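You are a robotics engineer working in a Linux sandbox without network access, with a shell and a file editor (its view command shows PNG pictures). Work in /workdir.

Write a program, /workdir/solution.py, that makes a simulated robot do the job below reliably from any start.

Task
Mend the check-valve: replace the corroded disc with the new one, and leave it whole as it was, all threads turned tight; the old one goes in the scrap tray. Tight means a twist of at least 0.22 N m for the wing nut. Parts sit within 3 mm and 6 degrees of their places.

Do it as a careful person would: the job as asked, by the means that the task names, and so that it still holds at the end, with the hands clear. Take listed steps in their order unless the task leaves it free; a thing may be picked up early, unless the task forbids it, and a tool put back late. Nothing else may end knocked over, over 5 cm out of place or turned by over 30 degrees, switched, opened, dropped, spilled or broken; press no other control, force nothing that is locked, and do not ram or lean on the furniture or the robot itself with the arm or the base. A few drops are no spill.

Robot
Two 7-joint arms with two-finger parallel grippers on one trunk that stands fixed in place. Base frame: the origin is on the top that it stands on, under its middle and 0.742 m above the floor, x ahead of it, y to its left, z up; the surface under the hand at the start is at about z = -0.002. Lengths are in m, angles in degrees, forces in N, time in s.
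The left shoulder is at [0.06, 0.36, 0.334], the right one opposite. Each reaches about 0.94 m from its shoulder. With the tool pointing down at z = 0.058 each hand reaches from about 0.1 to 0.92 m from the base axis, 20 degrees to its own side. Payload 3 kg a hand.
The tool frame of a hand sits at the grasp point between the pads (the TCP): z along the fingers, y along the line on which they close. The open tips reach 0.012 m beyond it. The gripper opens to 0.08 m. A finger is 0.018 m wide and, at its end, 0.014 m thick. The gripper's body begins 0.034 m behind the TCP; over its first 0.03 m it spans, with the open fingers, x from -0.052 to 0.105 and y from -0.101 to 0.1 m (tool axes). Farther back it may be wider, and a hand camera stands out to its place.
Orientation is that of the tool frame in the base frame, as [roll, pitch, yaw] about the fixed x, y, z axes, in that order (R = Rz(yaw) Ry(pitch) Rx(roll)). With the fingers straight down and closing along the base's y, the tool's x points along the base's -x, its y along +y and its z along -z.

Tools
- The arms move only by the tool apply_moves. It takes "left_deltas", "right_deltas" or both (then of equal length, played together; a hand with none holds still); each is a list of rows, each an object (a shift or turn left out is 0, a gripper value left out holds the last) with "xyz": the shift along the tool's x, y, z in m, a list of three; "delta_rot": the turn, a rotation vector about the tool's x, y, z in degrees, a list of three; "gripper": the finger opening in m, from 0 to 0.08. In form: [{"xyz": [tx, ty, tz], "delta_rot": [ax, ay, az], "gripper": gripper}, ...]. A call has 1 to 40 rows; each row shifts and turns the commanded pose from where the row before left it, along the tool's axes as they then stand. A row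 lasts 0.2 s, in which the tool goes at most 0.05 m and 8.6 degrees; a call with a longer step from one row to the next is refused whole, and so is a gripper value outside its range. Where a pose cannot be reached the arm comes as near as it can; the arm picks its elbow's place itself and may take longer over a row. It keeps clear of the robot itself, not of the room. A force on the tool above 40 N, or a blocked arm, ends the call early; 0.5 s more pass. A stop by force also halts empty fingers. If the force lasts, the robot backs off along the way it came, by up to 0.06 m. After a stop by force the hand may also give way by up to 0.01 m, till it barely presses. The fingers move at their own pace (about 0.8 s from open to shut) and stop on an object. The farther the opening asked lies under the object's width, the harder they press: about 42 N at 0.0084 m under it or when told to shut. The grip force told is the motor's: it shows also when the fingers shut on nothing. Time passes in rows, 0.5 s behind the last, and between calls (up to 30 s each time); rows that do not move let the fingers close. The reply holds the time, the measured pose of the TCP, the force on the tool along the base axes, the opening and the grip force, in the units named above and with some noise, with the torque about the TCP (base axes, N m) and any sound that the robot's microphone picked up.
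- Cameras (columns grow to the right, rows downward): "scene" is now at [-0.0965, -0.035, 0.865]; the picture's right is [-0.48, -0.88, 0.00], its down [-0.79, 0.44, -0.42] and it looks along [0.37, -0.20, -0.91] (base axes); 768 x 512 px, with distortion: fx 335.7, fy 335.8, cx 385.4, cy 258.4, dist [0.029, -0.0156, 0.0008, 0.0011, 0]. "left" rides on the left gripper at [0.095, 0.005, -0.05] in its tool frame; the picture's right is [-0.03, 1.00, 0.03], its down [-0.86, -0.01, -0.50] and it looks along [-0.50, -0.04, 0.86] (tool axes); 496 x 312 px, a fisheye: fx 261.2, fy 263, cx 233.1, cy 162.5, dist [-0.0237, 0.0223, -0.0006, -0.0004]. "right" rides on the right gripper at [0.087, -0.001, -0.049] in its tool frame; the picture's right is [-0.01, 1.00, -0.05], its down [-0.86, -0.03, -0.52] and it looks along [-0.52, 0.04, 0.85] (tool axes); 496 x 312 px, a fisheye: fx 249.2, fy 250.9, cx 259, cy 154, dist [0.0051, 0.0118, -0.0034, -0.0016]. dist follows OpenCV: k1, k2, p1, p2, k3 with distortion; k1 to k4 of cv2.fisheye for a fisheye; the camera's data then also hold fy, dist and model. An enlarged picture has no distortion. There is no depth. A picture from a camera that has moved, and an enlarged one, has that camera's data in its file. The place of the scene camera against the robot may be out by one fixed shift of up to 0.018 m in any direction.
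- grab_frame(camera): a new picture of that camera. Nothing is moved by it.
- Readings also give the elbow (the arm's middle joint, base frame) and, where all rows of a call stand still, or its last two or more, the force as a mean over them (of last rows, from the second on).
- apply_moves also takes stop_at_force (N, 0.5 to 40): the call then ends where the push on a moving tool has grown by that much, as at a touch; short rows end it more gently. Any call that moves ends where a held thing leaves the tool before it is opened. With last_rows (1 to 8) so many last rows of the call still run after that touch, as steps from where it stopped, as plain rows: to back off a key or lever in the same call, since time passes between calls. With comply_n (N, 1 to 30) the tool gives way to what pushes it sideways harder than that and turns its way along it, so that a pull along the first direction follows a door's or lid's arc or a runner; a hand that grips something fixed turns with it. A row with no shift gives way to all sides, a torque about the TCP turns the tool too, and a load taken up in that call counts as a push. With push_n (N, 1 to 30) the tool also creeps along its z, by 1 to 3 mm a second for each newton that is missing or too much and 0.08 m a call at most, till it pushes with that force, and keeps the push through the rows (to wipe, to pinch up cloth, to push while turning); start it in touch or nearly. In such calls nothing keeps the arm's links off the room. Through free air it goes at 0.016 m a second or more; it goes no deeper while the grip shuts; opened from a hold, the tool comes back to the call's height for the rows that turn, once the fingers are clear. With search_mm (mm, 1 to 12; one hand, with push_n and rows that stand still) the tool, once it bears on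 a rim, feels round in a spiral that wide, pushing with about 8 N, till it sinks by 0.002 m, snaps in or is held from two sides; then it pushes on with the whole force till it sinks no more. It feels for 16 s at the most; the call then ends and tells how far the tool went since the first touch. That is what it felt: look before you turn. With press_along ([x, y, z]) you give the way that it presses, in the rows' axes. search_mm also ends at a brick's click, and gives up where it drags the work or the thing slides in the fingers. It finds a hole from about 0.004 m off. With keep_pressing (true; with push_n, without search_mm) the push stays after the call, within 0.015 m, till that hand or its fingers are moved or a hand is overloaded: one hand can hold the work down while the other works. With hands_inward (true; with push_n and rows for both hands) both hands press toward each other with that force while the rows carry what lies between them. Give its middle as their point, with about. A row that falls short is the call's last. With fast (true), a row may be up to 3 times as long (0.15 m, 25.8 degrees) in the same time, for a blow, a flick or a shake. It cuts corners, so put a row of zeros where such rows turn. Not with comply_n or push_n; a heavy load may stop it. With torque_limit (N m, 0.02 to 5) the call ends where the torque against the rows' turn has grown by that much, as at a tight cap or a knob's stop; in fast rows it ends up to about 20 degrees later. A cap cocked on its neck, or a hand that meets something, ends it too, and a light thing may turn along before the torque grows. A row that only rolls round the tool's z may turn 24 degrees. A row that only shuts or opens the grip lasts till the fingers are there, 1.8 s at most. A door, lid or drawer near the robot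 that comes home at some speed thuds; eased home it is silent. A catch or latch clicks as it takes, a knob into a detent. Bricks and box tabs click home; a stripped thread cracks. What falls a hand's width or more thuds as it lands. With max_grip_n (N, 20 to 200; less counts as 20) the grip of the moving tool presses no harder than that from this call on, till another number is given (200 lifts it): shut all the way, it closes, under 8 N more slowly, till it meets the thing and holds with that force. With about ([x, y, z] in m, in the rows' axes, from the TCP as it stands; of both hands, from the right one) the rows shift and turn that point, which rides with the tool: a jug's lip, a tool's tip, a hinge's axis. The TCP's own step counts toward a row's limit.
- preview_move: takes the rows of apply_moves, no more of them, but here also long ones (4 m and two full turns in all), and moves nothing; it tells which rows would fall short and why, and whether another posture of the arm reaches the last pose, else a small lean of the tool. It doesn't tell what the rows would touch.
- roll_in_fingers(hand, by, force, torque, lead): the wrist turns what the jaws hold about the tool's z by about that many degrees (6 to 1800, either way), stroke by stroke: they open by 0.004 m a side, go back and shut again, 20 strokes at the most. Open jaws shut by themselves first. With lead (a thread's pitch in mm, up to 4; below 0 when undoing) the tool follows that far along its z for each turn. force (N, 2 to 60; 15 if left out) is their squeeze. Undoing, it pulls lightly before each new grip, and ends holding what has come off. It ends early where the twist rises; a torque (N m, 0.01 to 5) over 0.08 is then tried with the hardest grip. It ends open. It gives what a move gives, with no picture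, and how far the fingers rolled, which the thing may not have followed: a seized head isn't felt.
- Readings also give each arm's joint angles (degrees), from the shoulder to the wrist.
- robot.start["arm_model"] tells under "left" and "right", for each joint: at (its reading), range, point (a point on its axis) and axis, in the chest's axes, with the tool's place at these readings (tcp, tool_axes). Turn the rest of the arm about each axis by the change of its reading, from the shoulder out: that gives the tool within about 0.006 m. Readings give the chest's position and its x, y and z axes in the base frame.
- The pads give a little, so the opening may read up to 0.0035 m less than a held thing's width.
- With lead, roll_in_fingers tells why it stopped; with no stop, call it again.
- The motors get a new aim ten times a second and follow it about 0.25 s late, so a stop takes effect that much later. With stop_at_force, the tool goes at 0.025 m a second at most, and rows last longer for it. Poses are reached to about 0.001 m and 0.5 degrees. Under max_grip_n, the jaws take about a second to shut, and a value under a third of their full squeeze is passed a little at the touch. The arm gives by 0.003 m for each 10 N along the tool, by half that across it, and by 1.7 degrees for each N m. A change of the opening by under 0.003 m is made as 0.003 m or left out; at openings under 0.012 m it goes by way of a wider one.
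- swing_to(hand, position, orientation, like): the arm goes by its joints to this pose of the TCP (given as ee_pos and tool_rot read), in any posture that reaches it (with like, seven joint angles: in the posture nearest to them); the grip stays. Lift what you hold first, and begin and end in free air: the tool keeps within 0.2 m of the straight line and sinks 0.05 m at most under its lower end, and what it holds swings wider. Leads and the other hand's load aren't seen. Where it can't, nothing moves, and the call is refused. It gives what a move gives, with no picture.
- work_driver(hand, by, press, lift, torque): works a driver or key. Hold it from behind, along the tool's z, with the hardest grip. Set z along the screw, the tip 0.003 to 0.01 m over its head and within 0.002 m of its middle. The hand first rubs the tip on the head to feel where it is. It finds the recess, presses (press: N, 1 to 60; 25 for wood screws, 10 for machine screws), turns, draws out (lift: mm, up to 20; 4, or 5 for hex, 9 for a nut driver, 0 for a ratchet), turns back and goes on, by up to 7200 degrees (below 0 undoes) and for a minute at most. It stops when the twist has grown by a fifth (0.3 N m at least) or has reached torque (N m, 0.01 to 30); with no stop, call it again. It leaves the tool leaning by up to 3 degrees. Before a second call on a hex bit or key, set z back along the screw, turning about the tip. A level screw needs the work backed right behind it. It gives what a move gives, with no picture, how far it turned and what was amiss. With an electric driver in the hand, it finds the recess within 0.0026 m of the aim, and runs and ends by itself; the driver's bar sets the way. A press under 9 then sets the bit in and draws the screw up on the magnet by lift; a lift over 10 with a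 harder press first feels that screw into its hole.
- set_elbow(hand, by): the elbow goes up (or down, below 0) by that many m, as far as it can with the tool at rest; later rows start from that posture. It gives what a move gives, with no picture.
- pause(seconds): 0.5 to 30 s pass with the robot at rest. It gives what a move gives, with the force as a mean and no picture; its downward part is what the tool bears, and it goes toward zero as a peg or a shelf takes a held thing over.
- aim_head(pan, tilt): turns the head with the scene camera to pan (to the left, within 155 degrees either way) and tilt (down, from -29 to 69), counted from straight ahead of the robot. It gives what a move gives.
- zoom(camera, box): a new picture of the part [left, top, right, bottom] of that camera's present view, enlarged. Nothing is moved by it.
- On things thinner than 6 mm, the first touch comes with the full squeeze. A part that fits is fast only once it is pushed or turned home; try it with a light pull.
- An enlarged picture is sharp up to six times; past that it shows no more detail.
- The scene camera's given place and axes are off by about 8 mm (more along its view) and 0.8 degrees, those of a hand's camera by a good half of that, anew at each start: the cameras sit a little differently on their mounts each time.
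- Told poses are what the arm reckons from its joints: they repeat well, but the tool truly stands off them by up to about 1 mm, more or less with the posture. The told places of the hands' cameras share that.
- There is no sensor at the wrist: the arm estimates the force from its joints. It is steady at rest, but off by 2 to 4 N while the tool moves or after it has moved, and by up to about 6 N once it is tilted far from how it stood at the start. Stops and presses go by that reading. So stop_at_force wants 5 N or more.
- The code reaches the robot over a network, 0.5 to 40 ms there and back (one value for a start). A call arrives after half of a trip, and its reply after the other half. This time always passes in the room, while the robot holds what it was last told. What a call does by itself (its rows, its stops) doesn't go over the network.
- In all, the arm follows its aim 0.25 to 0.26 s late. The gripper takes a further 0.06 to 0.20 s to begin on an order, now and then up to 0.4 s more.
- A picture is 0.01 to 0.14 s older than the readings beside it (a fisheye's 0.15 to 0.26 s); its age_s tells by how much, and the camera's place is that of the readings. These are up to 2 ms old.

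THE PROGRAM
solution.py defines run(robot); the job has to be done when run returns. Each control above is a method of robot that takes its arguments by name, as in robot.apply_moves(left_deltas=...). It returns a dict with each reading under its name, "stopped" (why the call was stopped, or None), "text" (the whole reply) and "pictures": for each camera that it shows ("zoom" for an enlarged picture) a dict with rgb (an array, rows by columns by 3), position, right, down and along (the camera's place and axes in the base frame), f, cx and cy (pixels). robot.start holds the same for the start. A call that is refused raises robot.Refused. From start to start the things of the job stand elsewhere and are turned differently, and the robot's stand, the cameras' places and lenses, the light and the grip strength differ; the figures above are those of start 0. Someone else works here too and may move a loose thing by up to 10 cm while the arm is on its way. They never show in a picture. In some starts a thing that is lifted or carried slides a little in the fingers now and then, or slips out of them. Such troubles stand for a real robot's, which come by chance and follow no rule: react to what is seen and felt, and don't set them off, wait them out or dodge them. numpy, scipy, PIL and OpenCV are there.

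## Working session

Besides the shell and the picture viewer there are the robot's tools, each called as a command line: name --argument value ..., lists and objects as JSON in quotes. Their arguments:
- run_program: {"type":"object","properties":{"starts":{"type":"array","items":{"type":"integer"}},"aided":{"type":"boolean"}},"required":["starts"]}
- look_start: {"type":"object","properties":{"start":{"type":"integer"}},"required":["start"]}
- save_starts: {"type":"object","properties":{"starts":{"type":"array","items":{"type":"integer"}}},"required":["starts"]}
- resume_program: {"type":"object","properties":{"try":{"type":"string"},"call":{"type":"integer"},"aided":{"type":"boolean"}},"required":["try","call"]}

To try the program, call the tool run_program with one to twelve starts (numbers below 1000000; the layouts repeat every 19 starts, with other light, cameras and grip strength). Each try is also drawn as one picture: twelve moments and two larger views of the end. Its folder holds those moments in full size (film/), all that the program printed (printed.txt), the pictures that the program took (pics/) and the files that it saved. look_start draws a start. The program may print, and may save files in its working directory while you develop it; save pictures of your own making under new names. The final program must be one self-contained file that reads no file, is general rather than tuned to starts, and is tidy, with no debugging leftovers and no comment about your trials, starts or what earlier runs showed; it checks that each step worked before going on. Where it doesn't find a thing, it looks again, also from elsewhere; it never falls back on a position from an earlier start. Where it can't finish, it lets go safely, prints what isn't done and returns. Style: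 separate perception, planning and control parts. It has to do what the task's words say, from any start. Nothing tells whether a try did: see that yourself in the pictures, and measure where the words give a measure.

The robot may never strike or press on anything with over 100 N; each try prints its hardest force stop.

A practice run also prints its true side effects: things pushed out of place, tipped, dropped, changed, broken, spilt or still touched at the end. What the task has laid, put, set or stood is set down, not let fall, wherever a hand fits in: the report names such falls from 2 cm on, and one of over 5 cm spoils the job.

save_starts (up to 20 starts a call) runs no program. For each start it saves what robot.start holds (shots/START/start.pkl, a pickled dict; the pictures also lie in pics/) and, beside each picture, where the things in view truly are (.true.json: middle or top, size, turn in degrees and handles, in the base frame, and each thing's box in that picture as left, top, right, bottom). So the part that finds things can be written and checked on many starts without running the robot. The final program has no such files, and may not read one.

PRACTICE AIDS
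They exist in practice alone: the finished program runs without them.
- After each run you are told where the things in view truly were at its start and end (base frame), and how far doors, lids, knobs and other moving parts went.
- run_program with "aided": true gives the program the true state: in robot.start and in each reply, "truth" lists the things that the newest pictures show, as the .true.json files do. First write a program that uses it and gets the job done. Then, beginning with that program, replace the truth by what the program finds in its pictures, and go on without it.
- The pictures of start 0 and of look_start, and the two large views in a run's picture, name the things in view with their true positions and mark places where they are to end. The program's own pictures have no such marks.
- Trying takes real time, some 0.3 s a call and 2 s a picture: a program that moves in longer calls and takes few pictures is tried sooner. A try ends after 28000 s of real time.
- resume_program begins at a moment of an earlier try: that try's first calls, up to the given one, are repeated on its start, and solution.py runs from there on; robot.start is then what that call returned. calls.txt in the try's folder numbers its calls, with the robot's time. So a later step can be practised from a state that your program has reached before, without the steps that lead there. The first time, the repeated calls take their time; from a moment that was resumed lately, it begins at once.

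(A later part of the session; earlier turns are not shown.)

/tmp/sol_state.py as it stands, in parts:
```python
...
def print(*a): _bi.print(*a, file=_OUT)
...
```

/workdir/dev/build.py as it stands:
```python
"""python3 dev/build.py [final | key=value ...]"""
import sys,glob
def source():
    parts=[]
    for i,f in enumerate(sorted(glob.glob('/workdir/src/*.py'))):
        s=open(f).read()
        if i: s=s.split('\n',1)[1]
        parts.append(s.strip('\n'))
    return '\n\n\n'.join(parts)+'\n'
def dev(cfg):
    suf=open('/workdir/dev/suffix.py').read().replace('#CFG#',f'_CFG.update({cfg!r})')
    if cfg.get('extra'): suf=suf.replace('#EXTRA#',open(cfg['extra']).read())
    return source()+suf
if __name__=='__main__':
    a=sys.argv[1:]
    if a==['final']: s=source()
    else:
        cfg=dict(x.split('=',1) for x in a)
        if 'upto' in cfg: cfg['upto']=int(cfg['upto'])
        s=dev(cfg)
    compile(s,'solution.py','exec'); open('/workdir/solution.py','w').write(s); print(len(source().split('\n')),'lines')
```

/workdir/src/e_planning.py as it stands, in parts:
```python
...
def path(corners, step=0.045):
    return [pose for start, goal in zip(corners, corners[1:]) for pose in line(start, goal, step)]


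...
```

run_program --starts '[60,61,64]' --aided true

```text
start 60: the program ran to its end; ended at 806 s after 322 calls; force stops 0; side effects: none; picture: runs/042_start60/film.png
truly, at the start (base frame, m): new disc middle [0.387, -0.114, 0.026], turned -1.0 degrees; valve bonnet middle [0.319, -0.259, 0.08], turned -88.0 degrees; wing nut middle [0.318, -0.204, 0.082], turned 104.0 degrees; wing nut middle [0.321, -0.313, 0.08], turned -88.0 degrees; scrap tray top [0.274, -0.417, -0.005], turned -96.0 degrees; valve leaflet middle [0.542, -0.25, 0.116], turned -89.0 degrees; scrap tray middle [0.274, -0.417, 0.006], turned -96.0 degrees; clamping nut middle [0.243, -0.668, -0.001], turned -79.0 degrees; channel plate middle [0.435, -0.775, 0.007], turned -86.0 degrees
truly, at the end (base frame, m): new disc middle [0.319, -0.259, 0.053], turned 0.0 degrees; valve bonnet middle [0.319, -0.259, 0.08], turned -88.0 degrees; wing nut middle [0.318, -0.204, 0.081], turned -64.0 degrees; wing nut middle [0.321, -0.313, 0.08], turned -123.0 degrees; corroded disc middle [0.295, -0.418, 0.03], turned -74.0 degrees; scrap tray top [0.274, -0.417, -0.005], turned -96.0 degrees; injector leaflet middle [0.491, 0.472, 0.116], turned -88.0 degrees; nozzle middle [0.343, 0.323, 0.022], turned -89.0 degrees; cap nut middle [0.276, 0.28, 0.019], turned -84.0 degrees
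The valve has its new disc and is closed tight; the corroded disc is in the scrap tray.
calls 323 clock 806 real 749 cpu 30

start 61: the program ran to its end; ended at 830 s after 334 calls; force stops 0; side effects: none; picture: runs/042_start61/film.png
truly, at the start (base frame, m): new disc middle [0.351, -0.175, 0.027], turned 66.0 degrees; valve bonnet middle [0.361, -0.35, 0.081], turned -95.0 degrees; wing nut middle [0.365, -0.295, 0.082], turned 137.0 degrees; wing nut middle [0.356, -0.405, 0.081], turned -95.0 degrees; scrap tray top [0.384, -0.57, -0.004], turned -97.0 degrees; valve leaflet middle [0.613, -0.326, 0.129], turned -95.0 degrees; scrap tray middle [0.384, -0.57, 0.008], turned -97.0 degrees; cap nut middle [0.404, 0.203, 0.021], turned -109.0 degrees
truly, at the end (base frame, m): new disc middle [0.361, -0.35, 0.053], turned 66.0 degrees; valve bonnet middle [0.361, -0.351, 0.08], turned -96.0 degrees; wing nut middle [0.365, -0.295, 0.081], turned 27.0 degrees; wing nut middle [0.356, -0.405, 0.081], turned 112.0 degrees; corroded disc middle [0.386, -0.574, 0.031], turned -95.0 degrees; scrap tray top [0.384, -0.57, -0.004], turned -97.0 degrees; injector leaflet middle [0.627, 0.368, 0.129], turned -90.0 degrees; nozzle middle [0.452, 0.276, 0.021], turned -157.0 degrees; cap nut middle [0.404, 0.203, 0.021], turned -109.0 degrees; stop disc middle [0.348, 0.282, -0.002], turned -87.0 degrees; parts holder middle [0.394, 0.543, 0.005], turned -94.0 degrees
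The valve has its new disc and is closed tight; the corroded disc is in the scrap tray.
calls 335 clock 830 real 760 cpu 33

start 64: the program ran to its end; ended at 746 s after 301 calls; force stops 0; side effects: none; picture: runs/042_start64/film.png
truly, at the start (base frame, m): new disc middle [0.184, -0.199, 0.036], turned -119.0 degrees; valve bonnet middle [0.378, -0.2, 0.091], turned -84.0 degrees; wing nut middle [0.372, -0.143, 0.093], turned -169.0 degrees; wing nut middle [0.384, -0.256, 0.094], turned 150.0 degrees; scrap tray top [0.354, -0.438, 0.004], turned -41.0 degrees; valve leaflet middle [0.608, -0.264, 0.127], turned -96.0 degrees; scrap tray middle [0.354, -0.438, 0.015], turned -41.0 degrees; clamping nut middle [0.335, -0.612, 0.008], turned -85.0 degrees
truly, at the end (base frame, m): valve bonnet middle [0.379, -0.2, 0.091], turned -84.0 degrees; wing nut middle [0.372, -0.143, 0.092], turned 60.0 degrees; wing nut middle [0.384, -0.256, 0.092], turned 175.0 degrees; corroded disc middle [0.344, -0.432, 0.04], turned 126.0 degrees; scrap tray top [0.354, -0.438, 0.004], turned -41.0 degrees; injector leaflet middle [0.495, 0.498, 0.127], turned -72.0 degrees; cap nut middle [0.382, 0.3, 0.031], turned -74.0 degrees; nozzle middle [0.265, 0.344, 0.03], turned -85.0 degrees
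The valve has its new disc and is closed tight; the corroded disc is in the scrap tray.
calls 302 clock 746 real 713 cpu 29
```

```bash
cd /workdir && cat src/a_geometry.py src/b_models.py
```

```text
"""Replaces the corroded disc of a bilge check-valve and closes the valve again."""
import contextlib
import functools
import itertools
from collections import namedtuple

import cv2
import numpy as np
from scipy import ndimage
from scipy.spatial import ConvexHull
from scipy.spatial.transform import Rotation

MM = 0.001
X, Y, Z = np.eye(3)


# ---------------------------------------------------------------------------
# Geometry
# ---------------------------------------------------------------------------

def first(results):
    """The first of the results that is anything, or None."""
    return next(filter(None, results), None)


def unit(v):
    return v / (np.linalg.norm(v, axis=-1, keepdims=True) + 1e-12)


def wrap(angle, period=360.0):
    """The angle brought within half a period of zero."""
    return (angle + period / 2) % period - period / 2


def heading(v):
    return float(np.degrees(np.arctan2(v[1], v[0])))


def angle_between(a, b):
    return float(np.degrees(np.arccos(np.clip(unit(a) @ unit(b), -1, 1))))


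def flat_distance(a, b):
    return float(np.hypot(a[0] - b[0], a[1] - b[1]))


class Pose:
    """A frame: origin p and axes R (as columns)."""

    def __init__(self, p=(0, 0, 0), R=np.eye(3)):
        self.p, self.R = np.array(p, float), np.array(R, float)

    def __matmul__(self, other):
        return Pose(self.p + self.R @ other.p, self.R @ other.R)

    def __call__(self, points):
        return np.asarray(points, float) @ self.R.T + self.p

    def inverse(self):
        return Pose(-self.R.T @ self.p, self.R.T)

    def shifted(self, by):
        return Pose(self.p + by, self.R)

    def turned(self, rotvec):
        """Turned about its own origin by a rotation vector in outer axes, in degrees."""
        return Pose(self.p, turn(rotvec).R @ self.R)

    def rotvec_to(self, other):
        return Rotation.from_matrix(self.R.T @ other.R).as_rotvec(degrees=True)

    def near(self, other, distance, angle):
        return np.linalg.norm(self.p - other.p) < distance and np.linalg.norm(self.rotvec_to(other)) < angle

    def towards(self, other, share):
        return (self @ turn(share * self.rotvec_to(other))).shifted(share * (other.p - self.p))

    @property
    def yaw(self):
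        return heading(self.R[:, 0])

    @property
    def tilt(self):
        return angle_between(self.R[:, 2], Z)


def turn(rotvec):
    return Pose(R=cv2.Rodrigues(np.radians(np.array(rotvec, float)))[0])


def standing(place, yaw):
    return Pose(place) @ turn([0, 0, yaw])


def ring(radius, z, x=0.0, y=0.0, corners=32):
    a = np.arange(corners) * 2 * np.pi / corners
    return np.c_[x + radius * np.cos(a), y + radius * np.sin(a), np.full(corners, z)]


def lathe(*profile, **where):
    """Corner points of a convex solid of revolution, from (radius, z) pairs."""
    return np.vstack([ring(radius, z, **where) for radius, z in profile])


def block(xs, ys, zs):
    return np.array(list(itertools.product(xs, ys, zs)), float)


def slab(outline, half_width):
    """Corner points of a plate along y, from the (x, z) pairs of its outline."""
    return np.array([(x, y, z) for x, z in outline for y in (-half_width, half_width)], float)


class Shape:
    """A union of convex solids, with points along the edges that a picture may show.

    marks are closed lines drawn on faces, given as (points, normal of the face).
    """

    def __init__(self, solids, marks=(), scale=MM, spacing=2.5 * MM):
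        self.solids = [np.asarray(s) * scale for s in solids]
        self.corners = np.vstack(self.solids)
        self.middle = (self.corners.min(0) + self.corners.max(0)) / 2
        self.radius = np.linalg.norm(self.corners - self.middle, axis=1).max()
        hulls = [ConvexHull(s) for s in self.solids]
        self.volume = sum(h.volume for h in hulls)
        self.planes = [np.unique(h.equations.round(7), axis=0) for h in hulls]
        edges = []
        for hull in hulls:
            normals = hull.equations[:, :3]
            for i, k in itertools.product(range(len(normals)), range(3)):
                j = hull.neighbors[i, k]
                if j > i and normals[i] @ normals[j] < 0.9999:
                    edges.append((*hull.points[np.delete(hull.simplices[i], k)], normals[i], normals[j]))
        solid_edges = len(edges)
        for line, normal in marks:
            edges += [(a * scale, b * scale, normal, normal) for a, b in zip(line, np.roll(line, 1, 0))]
        a, b, left, right = (np.array(e) for e in zip(*edges))
        counts = np.maximum(1, np.round(np.linalg.norm(b - a, axis=1) / spacing)).astype(int)
        edge = np.repeat(np.arange(len(a)), counts)
        share = np.concatenate([(np.arange(n) + 0.5) / n for n in counts])
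        points = a[edge] + share[:, None] * (b - a)[edge]
        outer = self.distance(points) > -0.1 * MM
        edge, self.points = edge[outer], points[outer]
        self.tangents, self.left, self.right = unit(b - a)[edge], left[edge], right[edge]
        self.lengths = (np.linalg.norm(b - a, axis=1) / counts)[edge]
        self.sharp = (np.sum(self.left * self.right, 1) < 0.85) | (edge >= solid_edges)

    def distance(self, points):
        """A lower bound of the points' distance from the shape; negative inside."""
        return np.min([(points @ p[:, :3].T + p[:, 3]).max(1) for p in self.planes], axis=0)

    def hides(self, points, eye):
        """Which of the points the shape hides from the eye."""
        hidden = np.zeros(len(points), bool)
        for planes in self.planes:
            room = -(planes[:, :3] @ eye + planes[:, 3] + 0.15 * MM)
            rate = (points - eye) @ planes[:, :3].T + 1e-12
            share = room / rate
            enter = np.where(rate < 0, share, 0).max(1, initial=0)
            hidden |= enter < np.where(rate > 0, share, 1).min(1, initial=1)
        return hidden

    def edges_seen_from(self, eye):
        """Indices of the visible edge points, and which of them lie on an outline."""
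        left, right = (np.sum(normals * (eye - self.points), 1) > 0 for normals in (self.left, self.right))
        seen = np.flatnonzero((left != right) | (left & self.sharp))
        seen = seen[~self.hides(self.points[seen], eye)]
        return seen, (left != right)[seen]


class Thing:
    """A shape at a place in the base frame, enlarged by size."""

    def __init__(self, shape, pose, size=1.0):
        self.shape, self.pose, self.size = shape, pose, size

    def at(self, pose):
        return Thing(self.shape, pose, self.size)

    def placed(self, points):
        return self.pose(np.asarray(points) * self.size)

    def local(self, points):
        return (np.asarray(points) - self.pose.p) @ self.pose.R / self.size

    @property
    def middle(self):
        return self.placed(self.shape.middle)

    @property
    def radius(self):
        return self.shape.radius * self.size

    @property
    def foot(self):
        return self.placed(self.shape.corners)[:, 2].min()

    def distance(self, points):
        return self.shape.distance(self.local(np.atleast_2d(points))) * self.size

    def hides(self, points, eye):
        near = np.linalg.norm(np.cross(unit(points - eye), self.middle - eye), axis=1) < self.radius
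        if near.any():
            near[near] = self.shape.hides(self.local(points[near]), self.local(eye))
        return near

    def comes_near(self, points, margin):
        points = points[np.linalg.norm(points - self.middle, axis=1) < self.radius + margin]
        return len(points) > 0 and self.distance(points).min() < margin

    def touches(self, other, margin):
        if np.linalg.norm(self.middle - other.middle) > self.radius + other.radius + margin:
            return False
        return (other.comes_near(self.placed(self.shape.points), margin)
                or self.comes_near(other.placed(other.shape.points), margin))
from a_geometry import *
# ---------------------------------------------------------------------------
# Models. Lengths are in mm at size 1; each origin is the middle of the foot.
# ---------------------------------------------------------------------------

STUD_X = 56.3
DISC_SEAT, BONNET_SEAT, NUT_SEAT = 27.6, 68.4, 80.7
THREAD_LENGTH = 8.2
PITCH = 1.25 * MM
FINGER_TIP = 12 * MM
TRAY_HEIGHT, TRAY_FLOOR = 30 * MM, 4 * MM
LEAFLET_WIDTH = 430 * MM
LEAST_BENCH_DEPTH = 600 * MM


def lozenge(low, high):
    ends = [lathe((12.5, low), (12.5, high), x=x) for x in (-STUD_X, STUD_X)]
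    return np.vstack([lathe((35, low), (35, high))] + ends)


def pipe(radius, start, end):
    return lathe((radius, start), (radius, end))[:, ::-1] + [0, 0, 33.9]


def bonnet_solids(z):
    return [lathe((23.5, z), (25, z + 6.5)), lozenge(z + 6.1, z + 12.1),
            lathe((14.5, z + 12.1), (14.5, z + 41), (11.6, z + 43.9))]


def wing(side):
    outline = [(6, 2.2), (11.7, 3.9), (17.5, 12.8), (17.5, 20.4), (14.6, 22.4), (9.7, 20.4), (5.7, 10.3)]
    return slab([(side * x, z) for x, z in outline], 2.2)


def tray_shape(length, width):
    x, y, wall, height = length / 2, width / 2, 5 * MM, (0, TRAY_HEIGHT)
    walls = [block((s * x, s * (x - wall)), (-y, y), height) for s in (-1, 1)]
    walls += [block((-x, x), (s * y, s * (y - wall)), height) for s in (-1, 1)]
    return Shape(walls + [block((-x, x), (-y, y), (0, TRAY_FLOOR))], scale=1, spacing=8 * MM)


def leaflet_shape(width):
    """A card tent whose near foot runs along y."""
    corners = [(x, y, z) for x, z in ((0, 0), (0.1, 0.28), (0.2, 0)) for y in (-width / 2, width / 2)]
    return Shape([corners], scale=1, spacing=0.02)


BODY_SOLIDS = [block((-80.7, 80.7), (-48.6, 48.6), (0, 6.5)), lathe((34.6, 7.5), (34.6, 67.4)),
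               lozenge(66.4, 73.9), pipe(17.5, -86.5, 86.5), pipe(32.7, 85.6, 94.1), pipe(32.7, -94.1, -85.6)]
BODY_SOLIDS += [lathe((3.9, 73.9), (3.9, 90.9), (2.1, 95.2), x=x, corners=16) for x in (-STUD_X, STUD_X)]
BODY = Shape(BODY_SOLIDS, [(ring(25.8, 74.4), Z), (ring(34, 74.4), Z)], spacing=4 * MM)
CLOSED_VALVE = Shape(BODY_SOLIDS + bonnet_solids(BONNET_SEAT)[1:], spacing=4 * MM)
BONNET = Shape(bonnet_solids(0), [(ring(4.8, 12.1, x=x, corners=16), Z) for x in (-STUD_X, STUD_X)])
NUT = Shape([lathe((8.25, 0.2), (8.25, 10.3)), wing(-1), wing(1)], [(ring(4.3, 10.3, corners=20), Z)],
            spacing=1.3 * MM)
DISC = Shape([lathe((15.5, 0), (21, 13.4)), lathe((23.2, 13.2), (23.2, 18.1), (21.9, 19.8)),
              lathe((6.75, 19), (6.75, 66), (3.9, 71.8), corners=20)], spacing=2 * MM)

FINGER = Shape([block((-9.5, 9.5), (0, 14.5), (-6, 12)),
                np.vstack([block((-9.5, 9.5), (8, 15), [-5]), block((-10.5, 10.5), (12, 27), (-20, -36))])],
               spacing=5 * MM)
PALM = Shape([np.vstack([block((-20, 20), (-101, 101), [-34]), block((-31, 31), (-103, 103), (-95, -135))]),
              block((-53, -20), (-18, 18), (-42, -85)), slab([(95, -45), (115, -71), (95, -88), (74, -61)], 16),
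              slab([(28, -88), (82, -66), (88, -80), (28, -102)], 7),
              lathe((46, -100), (62, -165), (62, -295), corners=12)], spacing=12 * MM)
PALM_FRONT = Shape([block((-20, 22), (-101, 101), (-33, -60))])
WRIST = Shape([lathe((60, -75), (95, -30), (95, 75), corners=12)], spacing=30 * MM)
SHOULDER = Shape([np.vstack([lathe((70, 150), (85, 700), corners=12), ring(85, 600, x=-20, corners=12)]
                            + [lathe((72, 270), (72, 410), y=y, corners=12) for y in (-75, 75)])], spacing=40 * MM)
ARM_BASE = Shape([lathe((100, 0), (100, 150), corners=12), lathe((85, 0), (85, 700), corners=12)], spacing=40 * MM)
MAST = Shape([lathe((50, 0), (50, 900), corners=12)], spacing=40 * MM)


def fingers(tool, opening):
    return [Thing(FINGER, tool @ turn(angle * Z) @ Pose(opening / 2 * Y)) for angle in (0, 180)]


def whole_hand(tool, opening):
    return fingers(tool, opening) + [Thing(PALM, tool)]


# grip: height of the grasp; width: the part's width there; handles: points at which it can be taken anyhow;
# topple: the most tilt from which it falls back onto its foot; flank: the least tilt at which it stays lying
Kind = namedtuple("Kind", "shape colour grip width handles topple flank")
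WING_NUT = Kind(NUT, "brass", 14.0, 16.5, [15 * Z, 5 * Z], 36, 90)
VALVE_BONNET = Kind(BONNET, "red", 32.0, 29.0, [34 * Z, 9 * Z - 29 * Y, 9 * Z + 29 * Y, -5 * Z, 4 * Z], 66, 125)
NEW_DISC = Kind(DISC, "brass", 65.0, 13.5, [40 * Z, 56 * Z, 15 * Z], 36, 60)
OLD_DISC = NEW_DISC._replace(colour="green")


class Part(Thing):
    """A loose part of the valve; seat is its pose in the whole valve, and lost tells that pose is outdated."""

    def __init__(self, name, kind, valve, seat):
        self.name, self.kind, self.lost = name, kind, False
        self.seat = valve.pose @ Pose(np.array(seat) * MM * valve.size)
        self.grip = kind.grip * MM * valve.size * Z
        self.width = kind.width * MM * valve.size
        self.opening = self.width + 14 * MM
        super().__init__(kind.shape, self.seat, valve.size)

    def found_at(self, pose):
        """Takes the pose, or its like half a turn away where that is nearer to the last known one."""
        pose = min(pose, pose @ turn(180 * Z), key=lambda like: np.linalg.norm(like.rotvec_to(self.pose)))
        self.pose, self.lost = standing(pose.p, pose.yaw) if pose.tilt < 3 else pose, False

    def thread_to(self, height, yaw):
        """Takes the pose in line with its seat, that high over it."""
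        self.pose = standing(self.seat.p + max(height, 0) * Z, yaw)

    @property
    def upright(self):
        return self.pose.tilt < 6

    @property
    def over_seat(self):
        """The height over its seat, or infinity where it is not in line with it."""
        in_line = self.upright and not self.lost and flat_distance(self.pose.p, self.seat.p) < 3 * MM
        return self.pose.p[2] - self.seat.p[2] if in_line else np.inf

    @property
    def seated(self):
        return self.over_seat < 2.5 * MM

    @property
    def on_stud(self):
        return self.kind is WING_NUT and self.over_seat < 15 * MM


class World:
    """What is known about the bench."""

    def __init__(self, parked_arms):
        self.valve = self.leaflet = self.tray = self.map = None
        self.parts = []
        self.stands = [Thing(MAST, Pose())] + [Thing(shape, pose) for pose in parked_arms
                                               for shape in (ARM_BASE, SHOULDER)]

    @property
    def table(self):
        return self.valve.pose.p[2] if self.valve else 0.0

    @property
    def back(self):
        """How far ahead a hand may go: a wall may stand right behind the leaflet."""
        return self.leaflet.middle[0] + 0.085 if self.leaflet else LEAST_BENCH_DEPTH

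    def things(self, *without):
        known = [self.valve, self.leaflet, self.tray] + [p for p in self.parts if not p.lost] + self.stands
        return [t for t in known if t is not None and t not in without]
```

```bash
cd /workdir && cat src/c_vision.py src/d_finding.py
```

```text
from b_models import *
# ---------------------------------------------------------------------------
# Perception: pictures, and shapes fitted to their edges
# ---------------------------------------------------------------------------

CONTRAST_AXES = np.array([[0.33, 0.33, 0.33], [1, -1, 0], [0.35, 0.35, -0.7]], np.float32)


def told_pose(picture):
    axes = np.stack([picture["right"], picture["down"], picture["along"]], 1)
    return Pose(picture["position"], Rotation.from_matrix(axes).as_matrix())


class Camera:
    """A camera's lens, its seat on the tool, and how far it truly stands off its told pose."""

    def __init__(self, picture, tool=Pose()):
        self.mount = tool.inverse() @ told_pose(picture)
        self.error = Pose()
        self.calibrated, self.bench_tone = False, None
        self.f, self.centre = picture["f"], np.array([picture["cx"], picture["cy"]])
        self.fisheye = picture.get("model") == "fisheye"
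        self.size = np.array(picture["rgb"].shape[1::-1])

    def box_round(self, point, radius, tool=Pose()):
        """The part of the camera's view that holds a ball round the point."""
        v = (tool @ self.mount @ self.error).inverse()(point)
        off_axis = min(np.arctan2(np.hypot(v[0], v[1]), v[2]), 1.2)
        middle = self.centre + self.f * unit(v[:2]) * (off_axis if self.fisheye else np.tan(off_axis))
        half = np.clip(self.f * np.arctan(radius / np.linalg.norm(v)), 42, 195)
        middle = np.clip(middle, 10, self.size - 10)
        return [int(c) for c in (*np.maximum(middle - half, 0), *np.minimum(middle + half, self.size))]


def gradients(rgb, blur):
    channels = np.log(cv2.GaussianBlur(rgb.astype(np.float32), (0, 0), blur) + 15) @ CONTRAST_AXES.T
    return cv2.Sobel(channels, -1, 1, 0) / 8, cv2.Sobel(channels, -1, 0, 1) / 8


def edge_strength(gx, gy, nx, ny):
    """How much more the colour changes across an edge with this normal than along it."""
    across, along = gx * nx + gy * ny, gx * ny - gy * nx
    return np.maximum(np.linalg.norm(across, axis=-1) - 1.5 * np.linalg.norm(along, axis=-1), 0)


def belief(strength, half=0.025):
    return strength ** 2 / (strength ** 2 + half ** 2)


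class View:
    """An enlarged (undistorted) picture; the parts of the camera's own hand stand in its way."""

    def __init__(self, picture, camera, hand=()):
        self.rgb, self.camera, self.hand = np.ascontiguousarray(picture["rgb"]), camera, list(hand)
        self.told = told_pose(picture)
        self.f, self.centre = picture["f"], np.array([picture["cx"], picture["cy"]])
        self.size = np.array(self.rgb.shape[1::-1])
        self.gradients = gradients(self.rgb, 1.1)

    @property
    def pose(self):
        return self.told @ self.camera.error

    def project(self, points):
        v = self.pose.inverse()(points)
        return v[..., :2] / np.maximum(v[..., 2:], 1e-3) * self.f + self.centre

    def ray(self, pixels):
        v = (np.asarray(pixels, float) - self.centre) / self.f
        return unit(np.concatenate([v, np.ones_like(v[..., :1])], -1) @ self.pose.R.T)

    def on_level(self, pixels, z):
        ray = self.ray(pixels)
        return self.pose.p + ray * (z - self.pose.p[2]) / np.minimum(ray[..., 2:], -0.05)

    def pixel_size(self, points):
        return np.maximum(self.pose.inverse()(points)[..., 2], 0.02) / self.f

    def shows(self, points, others=()):
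        pixels = self.project(points)
        shown = np.all((pixels > 3) & (pixels < self.size - 4), axis=1)
        for other in (*self.hand, *others):
            shown &= ~other.hides(points, self.pose.p)
        return shown

    def sample(self, image, points):
        pixels = np.clip(self.project(points).round(), 0, self.size - 1).astype(int)
        return image[pixels[..., 1], pixels[..., 0]]

    def silhouette(self, things):
        mask = np.zeros(self.rgb.shape[:2], np.uint8)
        for thing in things:
            for solid in thing.shape.solids:
                pixels = np.clip(self.project(thing.placed(solid)), -9999, 9999).round().astype(np.int32)
                cv2.fillConvexPoly(mask, cv2.convexHull(pixels), 1)
        return mask > 0

    def hand_mask(self):
        return grown(self.silhouette(self.hand), 0.03 * self.f)

    def colours(self):
        """Masks of the colours that tell the things apart, judged against the green of the bench."""
        red, green, blue = cv2.split(np.log(cv2.GaussianBlur(self.rgb.astype(np.float32), (0, 0), 1.2) + 4))
        tones = np.dstack([red - green, green - blue, green])
        if self.camera.bench_tone is None:
            ahead = block(np.arange(0.1, 0.5, 0.01), np.arange(-0.45, 0.45, 0.01), [0])
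            samples = self.sample(tones, ahead[self.shows(ahead)])
            self.camera.bench_tone = np.median(samples[samples[:, 0] <= np.median(samples[:, 0])], axis=0)
        redder, yellower, brighter = np.moveaxis(tones - self.camera.bench_tone, 2, 0)
        below_orange = (yellower < 0.85 * redder - 0.3) | (redder > 1)
        return {"red": below_orange & (redder > 0.4),
                "brass": ~below_orange & (redder > 0) & (yellower > 0.1) & (redder + yellower > 0.35),
                "yellow": ~below_orange & (redder > 0.2) & (yellower > 0.45),
                "green": redder < -0.1,
                "white": (redder - yellower > 0.12) & (redder < 0.45) & (brighter > 0.1),
                "bench": (np.abs(redder) < 0.12) & (np.abs(redder - yellower) < 0.16) & (np.abs(brighter) < 0.9)}


class Edges:
    """A thing's visible edge points, each matched to the nearest clear edge of a picture."""

    def __init__(self, view, thing, others, reach):
        seen, _ = thing.shape.edges_seen_from(thing.local(view.pose.p))
        shown = view.shows(thing.placed(thing.shape.points[seen]), others)
        seen = seen[shown]
        self.view, self.points = view, thing.shape.points[seen]
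        self.planes, self.weights, self.support, self.extent = np.zeros((0, 3)), np.zeros(0), 0.0, 0.0
        if len(seen) == 0:
            return
        points = thing.placed(self.points)
        pixels, size = view.project(points), view.pixel_size(points)
        along = view.project(points + 0.1 * MM * thing.shape.tangents[seen] @ thing.pose.R.T) - pixels
        lengths = np.linalg.norm(along, axis=1) * size / (0.1 * MM)
        across = unit(along)[:, ::-1] * [1, -1]
        width = np.maximum(reach / size, 1.0)
        count = int(np.clip(2.5 * np.median(width), 3, 40))
        steps = np.arange(-count, count + 1)
        probes = (pixels[:, None] + across[:, None] * steps[:, None]).astype(np.float32)
        gx, gy = (cv2.remap(g, probes, None, cv2.INTER_LINEAR) for g in view.gradients)
        strength = edge_strength(gx, gy, across[:, None, :1], across[:, None, 1:])
        before, here, after = strength[:, :-2], strength[:, 1:-1], strength[:, 2:]
        peaks = belief(here) * ((here > before) & (here >= after))
        merit = peaks * np.exp(-0.5 * (steps[1:-1] / width[:, None]) ** 2)
        best = np.arange(len(seen)), merit.argmax(1)
        fine = 0.5 * (before - after)[best] / np.minimum((before + after - 2 * here)[best], -1e-9)
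        found = pixels + across * (steps[1:-1][best[1]] + np.clip(fine, -0.5, 0.5))[:, None]
        self.planes = unit(np.c_[across * view.f, np.sum(across * (view.centre - found), 1)])
        self.weights = peaks[best] * lengths
        self.support = float(merit[best] @ lengths)
        self.extent = float(max(lengths.sum(), 0.25 * len(shown)))


def support(views, thing, others=(), reach=0.5 * MM):
    """The share of the thing's edges that the pictures bear out."""
    edges = [Edges(view, thing, others, reach) for view in views]
    return sum(e.support for e in edges) / (sum(e.extent for e in edges) + 1e-9)


def adjust(thing, edges, freedom, reach, axes=np.eye(3)):
    """Moves the thing a step towards the matched edges.

    freedom holds the spreads of its shift (m) and turn (degrees) in the given axes and,
    optionally, of its size and of the shift and turn of the camera, which is corrected in place.
    """
    spread = np.zeros(13)
    spread[:len(freedom)] = freedom
    rows, misses = [], []
    for e in edges:
        eye, points = e.view.pose, thing.placed(e.points)
        normals, arms, rays = e.planes @ eye.R.T, points - thing.pose.p, points - eye.p
        misses.append(np.sum(normals * rays, 1))
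        rows.append(np.c_[normals @ axes, np.radians(np.cross(arms, normals)) @ axes, np.sum(normals * arms, 1),
                          -e.planes, -np.radians(np.cross(rays, normals)) @ eye.R])
    rows, misses = np.vstack(rows) * spread, np.concatenate(misses)
    trust, step = np.concatenate([e.weights for e in edges]) / MM ** 2, np.zeros(13)
    for _ in range(6):
        weights = trust / (1 + ((misses + rows @ step) / (0.6 * reach)) ** 2)
        step = -np.linalg.solve(rows.T @ (rows * weights[:, None]) + np.eye(13), rows.T @ (weights * misses))
    step *= spread
    camera = edges[0].view.camera
    camera.error = camera.error @ Pose(step[7:10]) @ turn(step[10:])
    pose = thing.pose.shifted(axes @ step[:3]).turned(axes @ step[3:6])
    return Thing(thing.shape, pose, thing.size * (1 + step[6]))


def fit(views, thing, others, freedom, reach=2 * MM, axes=np.eye(3)):
    """The thing drawn onto the pictures' edges from about reach away."""
    for r in np.geomspace(reach, 0.4 * MM, 7):
        thing = adjust(thing, [Edges(view, thing, others, r) for view in views], freedom, r, axes)
    return thing


def best_fit(views, guesses, others, freedom, reach=2 * MM, axes=np.eye(3)):
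    """The best of the fits that start from the guesses, and its support."""
    fits = [fit(views, guess, others, freedom, reach, axes) for guess in guesses]
    return max(((f, support(views, f, others)) for f in fits), key=lambda pair: pair[1], default=(None, 0.0))


def sweep(view, guesses, colour, others, span, keep):
    """Slides each guess level over the picture, up to span away; gives the best placed ones first."""
    middle = guesses[0].middle
    cell = max(guesses[0].radius / 45, 0.55 * MM, float(view.pixel_size(middle)))
    shrink = float(view.pixel_size(middle)) / cell
    gx, gy = gradients(cv2.resize(view.rgb, None, fx=shrink, fy=shrink, interpolation=cv2.INTER_AREA), 0.7)
    maps = [belief(edge_strength(gx, gy, np.cos(a), np.sin(a)), 0.04) for a in np.arange(12) * np.pi / 12]
    maps = [cv2.GaussianBlur(cv2.dilate(m.astype(np.float32), np.ones((2, 2))), (0, 0), 1.0) for m in maps]
    maps.append(cv2.resize(view.colours[colour].astype(np.float32), maps[0].shape[::-1],
                           interpolation=cv2.INTER_AREA))
    pad = int(span / cell) + 1
    windows = np.lib.stride_tricks.sliding_window_view(
        np.pad(maps, ((0, 0), (pad, pad + 1), (pad, pad + 1))), (2 * pad + 1, 2 * pad + 1), axis=(1, 2))
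    ranked = []
    for guess in guesses:
        seen, _ = guess.shape.edges_seen_from(guess.local(view.pose.p))
        seen = seen[::len(seen) // 150 + 1]
        shown = seen[view.shows(guess.placed(guess.shape.points[seen]), others)]
        if len(shown) < 0.25 * len(seen):
            continue
        points = guess.placed(guess.shape.points[shown])
        pixels = view.project(points)
        along = view.project(points + 0.1 * MM * guess.shape.tangents[shown] @ guess.pose.R.T) - pixels
        normal = np.round(np.arctan2(-along[:, 0], along[:, 1]) * 12 / np.pi).astype(int) % 12
        columns, rows = (pixels * shrink).astype(int).T
        lengths = np.linalg.norm(along, axis=1)
        merit = np.tensordot(lengths / lengths.sum(), windows[normal, rows, columns], 1)
        merit += 0.4 * windows[-1, rows, columns].mean(0)
        shift = (np.array(np.unravel_index(merit.argmax(), merit.shape))[::-1] - pad) / shrink
        place = view.on_level(view.project(guess.middle) + shift, guess.middle[2])
        ranked.append((merit.max(), guess.at(guess.pose.shifted(place - guess.middle))))
    return [guess for _, guess in sorted(ranked, key=lambda pair: -pair[0])[:keep]]


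def grown(mask, pixels):
    """The mask widened, or narrowed where pixels is below zero."""
    disk = cv2.getStructuringElement(cv2.MORPH_ELLIPSE, (2 * int(abs(pixels)) + 1,) * 2)
    return (cv2.dilate if pixels > 0 else cv2.erode)(mask.astype(np.uint8), disk) > 0


def patches(view, mask, z, least, most):
    """Connected patches of the mask with an area (m^2, at height z) in the range: (mask, middle), largest first."""
    count, labels, stats, centres = cv2.connectedComponentsWithStats(mask.astype(np.uint8))
    middles = view.on_level(centres, z)
    areas = stats[:, cv2.CC_STAT_AREA] * view.pixel_size(middles) ** 2
    return [(labels == i, middles[i]) for i in np.argsort(-areas) if i > 0 and least < areas[i] < most]
from c_vision import *
# ---------------------------------------------------------------------------
# Perception: finding the things of the job
# ---------------------------------------------------------------------------

FAIR_SUPPORT, GOOD_SUPPORT = 0.35, 0.48
VALVE_SUPPORT = 0.42
ON_THE_LEVEL = [5 * MM, 5 * MM, 0, 0, 0, 6]
ANY_WAY = [5 * MM, 5 * MM, 5 * MM, 3, 3, 6]


def surrounded(view, mask, colour):
    """The share of the patch's surroundings that has the colour."""
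    around = grown(mask, 14) & ~grown(mask, 5)
    return np.count_nonzero(view.colours[colour] & around) / max(np.count_nonzero(around), 1)


def coloured(view, thing, colour, others):
    """The share of the thing's outline that is filled with the colour, where nothing stands before it."""
    nearer = [t for t in others if 0.02 < view.pixel_size(t.middle) * view.f < view.pixel_size(thing.middle) * view.f]
    shown = view.silhouette([thing]) & ~view.silhouette(nearer + view.hand)
    return np.count_nonzero(view.colours[colour] & shown) / max(np.count_nonzero(shown), 1)


def valve_places(view):
    """Where the picture shows something large and red on the bench, the likeliest place first."""
    red = grown(grown(view.colours["red"], 2), -2)
    ranked = [(surrounded(view, mask, "bench"), middle) for mask, middle in patches(view, red, 0.05, 0.005, 0.05)]
    return [middle * [1, 1, 0] for share, middle in sorted(ranked, key=lambda pair: -pair[0]) if share > 0.15]


def match_valve(view, shape, place, yaws, size=1.0):
    """The valve as this one picture shows it near the place, or None."""
    guesses = sweep(view, [Thing(shape, standing(place, yaw), size) for yaw in yaws], "red", [], 0.045, 3)
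    valve, share = best_fit([view], guesses, [], ANY_WAY, 4 * MM)
    return valve if share > VALVE_SUPPORT else None


def calibrate(views, valve, size_spread):
    """Fits the valve and the camera's error together; None where too few pictures bear the result out."""
    yaws = valve.pose.yaw + np.array([-4, 0, 4])
    matches = [(view, match_valve(view, valve.shape, valve.pose.p, yaws, valve.size)) for view in views]
    edges = [Edges(view, match, [], 0.6 * MM) for view, match in matches if match]
    if len(edges) < 4:
        return None
    freedom = [0.01, 0.01, 0.01, 0, 0, 2, size_spread] + [6 * MM] * 3 + [0.6] * 3
    for reach in np.geomspace(20 * MM, 0.5 * MM, 6):
        valve = adjust(valve, edges, freedom, reach)
    views = [e.view for e in edges]
    valve, camera = fit(views, valve, [], freedom, 0.8 * MM), views[0].camera
    camera.calibrated = support(views, valve) > VALVE_SUPPORT
    if not camera.calibrated:
        camera.error = Pose()
    return valve if camera.calibrated else None


def find_leaflet(views, valve):
    """The card that stands behind the valve, from the straight line along which its white meets the bench."""
    place, borders = valve.pose.p, []
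    for view in views:
        border = grown(grown(view.colours["white"], -1), 3) & grown(grown(view.colours["bench"], -4), 6)
        borders.append(view.on_level(np.argwhere(border & ~view.hand_mask)[:, ::-1], place[2]) - place)
    points = np.unique((np.vstack(borders) / (4 * MM)).round(), axis=0) * 4 * MM
    points = points[np.linalg.norm(points, axis=1) < 0.45]
    feet = []
    for yaw, distance in itertools.product(range(-40, 41), np.arange(0.06, 0.3, 4 * MM)):
        across, along, _ = (points @ turn(yaw * Z).R).T
        marks = np.unique(along[np.abs(across - distance) < 4 * MM].round(2))
        marks = max(np.split(marks, np.flatnonzero(np.diff(marks) > 0.1) + 1), key=len)
        feet.append((marks, yaw, distance))
    marks, yaw, distance = max(feet, key=lambda foot: len(foot[0]))
    if len(marks) < 12:
        return None
    pose = standing(place, yaw) @ Pose([distance, (marks[0] + marks[-1]) / 2, 0])
    return Thing(leaflet_shape(max(np.ptp(marks), 2 * LEAFLET_WIDTH - np.ptp(marks))), pose)


def find_tray(views, world):
    """The yellow tray, whose length and width vary, or None."""
    table, others = world.table, world.things(world.tray)
    shapes = [tray_shape(length * MM, width * MM) for length in (141, 150, 159) for width in (112, 120, 128)]
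    for colour, view in itertools.product(("yellow", "brass"), views):
        for mask, middle in patches(view, grown(grown(view.colours[colour], 3), -3), table, 0.003, 0.04):
            if surrounded(view, mask, "bench") > 0.1:
                trays = [Thing(shape, standing(middle, yaw)) for shape in shapes for yaw in range(0, 180, 5)]
                trays = sweep(view, trays, "brass", others, 0.06, 6)
                tray, share = best_fit(views, trays, others, ON_THE_LEVEL, 4 * MM)
                if share > FAIR_SUPPORT and coloured(view, tray, "brass", others) > 0.6:
                    return tray
    return None


def enough_support(match, part):
    """Less is asked of the corroded disc, which is as green as the bench, and of a part in the shadow of its seat."""
    in_seat = np.linalg.norm(match.middle - part.at(part.seat).middle) < 2 * MM
    return FAIR_SUPPORT if in_seat or part.kind is OLD_DISC else GOOD_SUPPORT


def match_part(view, part, others, span):
    """The part, resting as it is believed to, within span of where it is believed to be, and its support."""
    yaws = [0] if part.shape is DISC and part.upright else range(-20, 21, 10)
    guesses = sweep(view, [part.at(part.pose.turned(yaw * Z)) for yaw in yaws], part.kind.colour, others, span, 2)
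    return best_fit([view], [part] + guesses, others, ON_THE_LEVEL)


def match_on_stud(views, nut, others):
    """The nut at whatever height and turn it has on its stud, and its support."""
    guesses = [nut.at(nut.seat @ standing(rise * MM * Z, yaw))
               for rise in np.arange(0, THREAD_LENGTH + 2, 1.5) for yaw in range(0, 180, 10)]
    guesses.sort(key=lambda guess: -support(views[-1:], guess, others, 1 * MM))
    return best_fit(views, guesses[:4], others, [0.1 * MM, 0.1 * MM, 3 * MM, 0, 0, 6], 1.5 * MM)


def match_held(view, part, tool, others):
    """The part as it sits between the pads, where it can only slide, swivel and spin, and its support."""
    spins = [0] if part.shape is DISC else range(-30, 31, 6)
    guesses = [part.at(tool @ Pose(slide * MM * Z) @ turn(swivel * Y) @ tool.inverse() @ part.pose @ turn(spin * Z))
               for slide in (-2, 0, 2, 4, 6) for swivel in (-10, 0, 10) for spin in spins]
    guesses.sort(key=lambda guess: -support([view], guess, others, 1 * MM))
    return best_fit([view], [part] + guesses[:4], others, [2 * MM, 0.5 * MM, 2 * MM, 0, 5, 5], 1.5 * MM, tool.R)


def match_anyhow(views, part, place, others):
    """The part at any tilt and turn with its bulk near the place, and its support."""
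    turns = [turn(bearing * Z) @ turn(tilt * Y) @ turn(spin * Z) for tilt in range(0, 181, 18)
             for bearing in np.arange(0, 360, 360 / int(1 + 20 * np.sin(np.radians(tilt))))
             for spin in ([0] if part.shape is DISC else np.arange(0, 180, 22.5))]
    bulk = part.shape.points.mean(0) * part.size
    tumbled = [part.at(pose.shifted(place - pose(bulk))) for pose in turns]
    guesses = []
    for view in views:
        for guess in sweep(view, tumbled, part.kind.colour, others, 0.6 * part.radius, 6):
            ray = unit(guess.middle - view.pose.p) * part.radius
            along = [guess.at(guess.pose.shifted(share * ray)) for share in np.linspace(-0.7, 0.7, 15)]
            guesses.append(max(along, key=lambda thing: support(views, thing, others, 0.07 * part.radius)))
    guesses = [fit(views, guess, others, ANY_WAY, 0.12 * part.radius) for guess in guesses]
    return best_fit(views, guesses + [part.at(part.seat)], others, ANY_WAY)


def landings(part, world):
    """Where a part last known over the valve or the tray would come down; there its colour may not give it away."""
    drops = [part.middle - fall * Z for fall in np.arange(0, part.middle[2] - world.table, 4 * MM)]
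    under = [thing for thing in world.things(part) if thing in (world.valve, world.tray) or thing.shape is BONNET]
    return [place for place in drops if any(thing.comes_near(place[None], 12 * MM) for thing in under)][:1]


def vacant(view, place, radius, others):
    """Whether the picture shows nothing unknown that stands out from the bench within radius of the place."""
    cells = place + np.vstack([ring(r, 0) for r in np.arange(5 * MM, radius, 4 * MM)])
    covered = view.hand_mask | grown(view.silhouette([t for t in others if t.radius < 0.2]), 8)
    cells = cells[view.shows(cells) & ~view.sample(covered, cells)]
    striking = grown(view.colours["brass"] | view.colours["red"], -3)
    return np.count_nonzero(view.sample(striking, cells)) <= 0.02 * len(cells)


def sightings(views, part, world):
    """Places at which wide pictures agree on something unknown of the part's colour, the likeliest first."""
    step, colour, others = 4 * MM, part.kind.colour, world.things(part)
    offsets = np.arange(-0.35, 0.35, step)
    grid = np.stack(np.meshgrid(offsets, offsets, np.arange(step, 0.13, step)), -1) + [*part.pose.p[:2], world.table]
    solid = sum(view.sample(view.colours[colour], grid).astype(int) for view in views) >= 2
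    points = grid[solid]
    votes = np.zeros(len(points))
    for view in views:
        alike = [thing for thing in others if thing.radius > 0.2 or coloured(view, thing, colour, []) > 0.3]
        explained = grown(view.silhouette(alike), 5) | view.hand_mask
        telling = view.shows(points, others) & ~view.sample(explained, points)
        votes += telling * np.where(view.sample(grown(view.colours[colour], 2), points), 1, -len(views))
    solid[solid] = votes >= 2
    labels, _ = ndimage.label(solid, np.ones((3, 3, 3)))
    ranked = []
    for label, count in enumerate(np.bincount(labels.ravel())):
        oddness = abs(np.log(count * step ** 3 / (2.5 * part.shape.volume)))
        if oddness < 2.2:
            place = grid[labels == label].mean(0)
            oddness += 10 * (flat_distance(place, part.pose.p) + place[2]) + world.valve.comes_near(place[None], 0.015)
            ranked.append((oddness, place))
    return [place for _, place in sorted(ranked, key=lambda pair: pair[0])]


class BenchMap:
    """Which cells round the valve are bare, and how high unknown things on the others may stand."""
    CELL, CELLS, LOW, TALL = 0.01, 141, 0.07, 0.3

    def __init__(self, views, world):
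        self.corner = world.valve.pose.p - self.CELL * (self.CELLS // 2) * (X + Y)
        self.cells = self.corner + self.CELL * block(range(self.CELLS), range(self.CELLS), [0])
        bare, low, known = np.zeros((3, len(self.cells)), bool)
        for view in views:
            shown = view.shows(self.cells) & ~view.sample(view.hand_mask, self.cells)
            covered = view.sample(grown(view.silhouette(world.things()), 3), self.cells)
            bare |= shown & ~covered & view.sample(grown(view.colours["bench"], -1), self.cells)
            low |= shown & ~covered & ~view.sample(grown(grown(view.colours["white"], 20), -20), self.cells)
        for thing in world.things():
            known |= thing.distance(self.cells) < 0.035
        square = (self.CELLS, self.CELLS)
        free = grown(grown((bare | known).reshape(square), 1), -1)
        tall = grown(grown(~free & ~low.reshape(square), -3), 4)
        self.heights = self.corner[2] + np.where(tall, self.TALL, np.where(free, 0, self.LOW))
        self.room = self.CELL * cv2.distanceTransform(free.astype(np.uint8), cv2.DIST_L2, 5).ravel()

    def take(self, spot):
        """Notes that something stands at the spot."""
        self.room = np.minimum(self.room, np.linalg.norm(self.cells - spot, axis=1) - 0.03)

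    def clearance(self, points):
        rows, columns = np.clip(((points - self.corner)[:, :2] / self.CELL).round(), 0, self.CELLS - 1).astype(int).T
        return np.min(points[:, 2] - self.heights[rows, columns])
```

View /workdir/runs/042_start61/film.png

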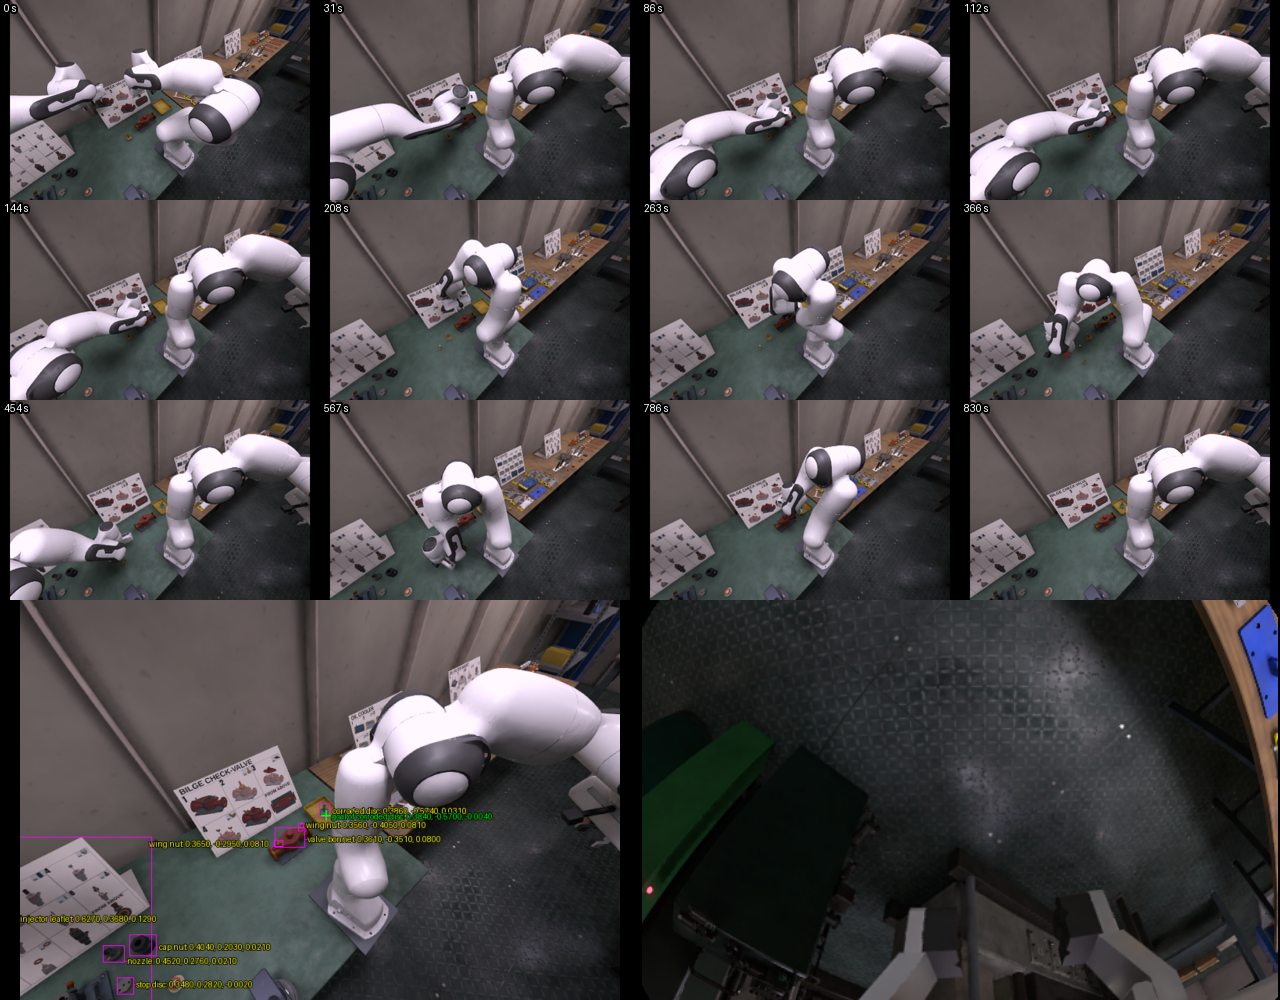

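```bash
cd /workdir && cat > /tmp/tq.py <<'E'
import pickle,glob,sys,re,collections
import numpy as np
for d in sorted(glob.glob('runs/04[12]_*'))+sorted(glob.glob('runs/039_*')):
    try: L=pickle.load(open(d+'/log.pkl','rb'))
    except Exception as e: print(d,e); continue
    T=[]; S=collections.Counter()
    for n,k,r in L:
        if 'refused' in r: continue
        if r.get('stopped') and 'torque' in r['stopped']:
            side=[x for x in k if 'deltas' in x][0].split('_')[0]
            T.append(round(r[side+'_torque'][2],2)); last=r['stopped']
        for l in r.get('text','').split('\n'):
            if 'sound' in l or 'hear' in l: S[l[:70]]+=1
    print(d[5:],T,dict(S))
print(last)
E
python3 /tmp/tq.py; awk 'length>120{print FILENAME": "FNR": "length}' src/*.py
```

```text
041_start57 [0.08, 0.03, 0.24, 0.11] {}
041_start58 [0.16, 0.11, 0.32, 0.09] {}
041_start60 [0.04, 0.15, -0.07, 0.15] {}
041_start70 [0.01, 0.06, 0.5, -0.07] {}
041_start71 [0.11, 0.19, 0.25, 0.22] {}
041_start73 [0.07, 0.01, 0.09, 0.04] {}
041_start75 [0.09, 0.18, 0.33, 0.28] {}
041_start76 [-0.1, 0.08, 0.0, 0.0] {}
042_start60 [-0.15, 0.0, 0.1, 0.03] {}
042_start61 [0.24, 0.32, 0.57, 0.64] {}
042_start64 [-0.05, -0.24, 0.38, -0.04] {}
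039_start47 [0.14, 0.11, 0.07, 0.21] {'heard: thud': 1}
039_start48 [-0.02, 0.15, 0.31, 0.0] {}
039_start49 [0.17, 0.08, 0.07, 0.05] {}
039_start50 [0.0, 0.35, 0.4, 0.34] {}
039_start57 [] {}
039_start58 [] {}
039_start59 [0.08, 0.16, 0.36, 0.15] {}
039_start60 [0.11, 0.19, 0.37, 0.1] {}
039_start62 [-0.13, 0.03, 0.15, -0.09] {}
039_start63 [0.13, 0.48, 0.5, 0.57] {}
stopped in row 8 (left hand): the torque grew by the amount asked; the commanded pose is now the measured one
src/g_job.py: 358: 121
```

```bash
cd /workdir && cat > /tmp/unused.py <<'E'
import ast,sys,re,collections
sys.path.insert(0,'/workdir/dev')
from build import source
s=source(); t=ast.parse(s)
defs=[]
for n in ast.walk(t):
    if isinstance(n,(ast.FunctionDef,ast.ClassDef)): defs.append(n.name)
for n in t.body:
    if isinstance(n,ast.Assign):
        for x in ast.walk(n.targets[0]):
            if isinstance(x,ast.Name): defs.append(x.id)
    if isinstance(n,(ast.Import,ast.ImportFrom)):
        defs+=[a.asname or a.name for a in n.names]
use=collections.Counter()
for n in ast.walk(t):
    if isinstance(n,ast.Name) and isinstance(n.ctx,ast.Load): use[n.id]+=1
    if isinstance(n,ast.Attribute) and isinstance(n.ctx,ast.Load): use[n.attr]+=1
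print('unused',[d for d in defs if not use[d] and not d.startswith('__')])
print('attrs never read',{n.attr for n in ast.walk(t) if isinstance(n,ast.Attribute) and isinstance(n.ctx,ast.Store) and not use[n.attr]})
top={n.name for n in t.body if isinstance(n,(ast.FunctionDef,ast.ClassDef))}
import builtins
for f in ast.walk(t):
    if isinstance(f,ast.FunctionDef):
        st={x.id for x in ast.walk(f) if isinstance(x,ast.Name) and isinstance(x.ctx,ast.Store)}|{a.arg for a in f.args.args}
        ld={x.id for x in ast.walk(f) if isinstance(x,ast.Name) and isinstance(x.ctx,ast.Load)}
        u=st-ld-{'_','self'}; sh=st&(top|set(dir(builtins)))-{'_'}
        if u or sh: print(f.name,'unused',u,'shadow',sh)
E
python3 /tmp/unused.py
```

```text
unused ['run']
attrs never read set()
patches unused {'count'} shadow set()
seat_targets unused {'world'} shadow set()
__init__ unused set() shadow {'line'}
arc unused set() shadow {'first'}
play unused set() shadow {'first'}
```

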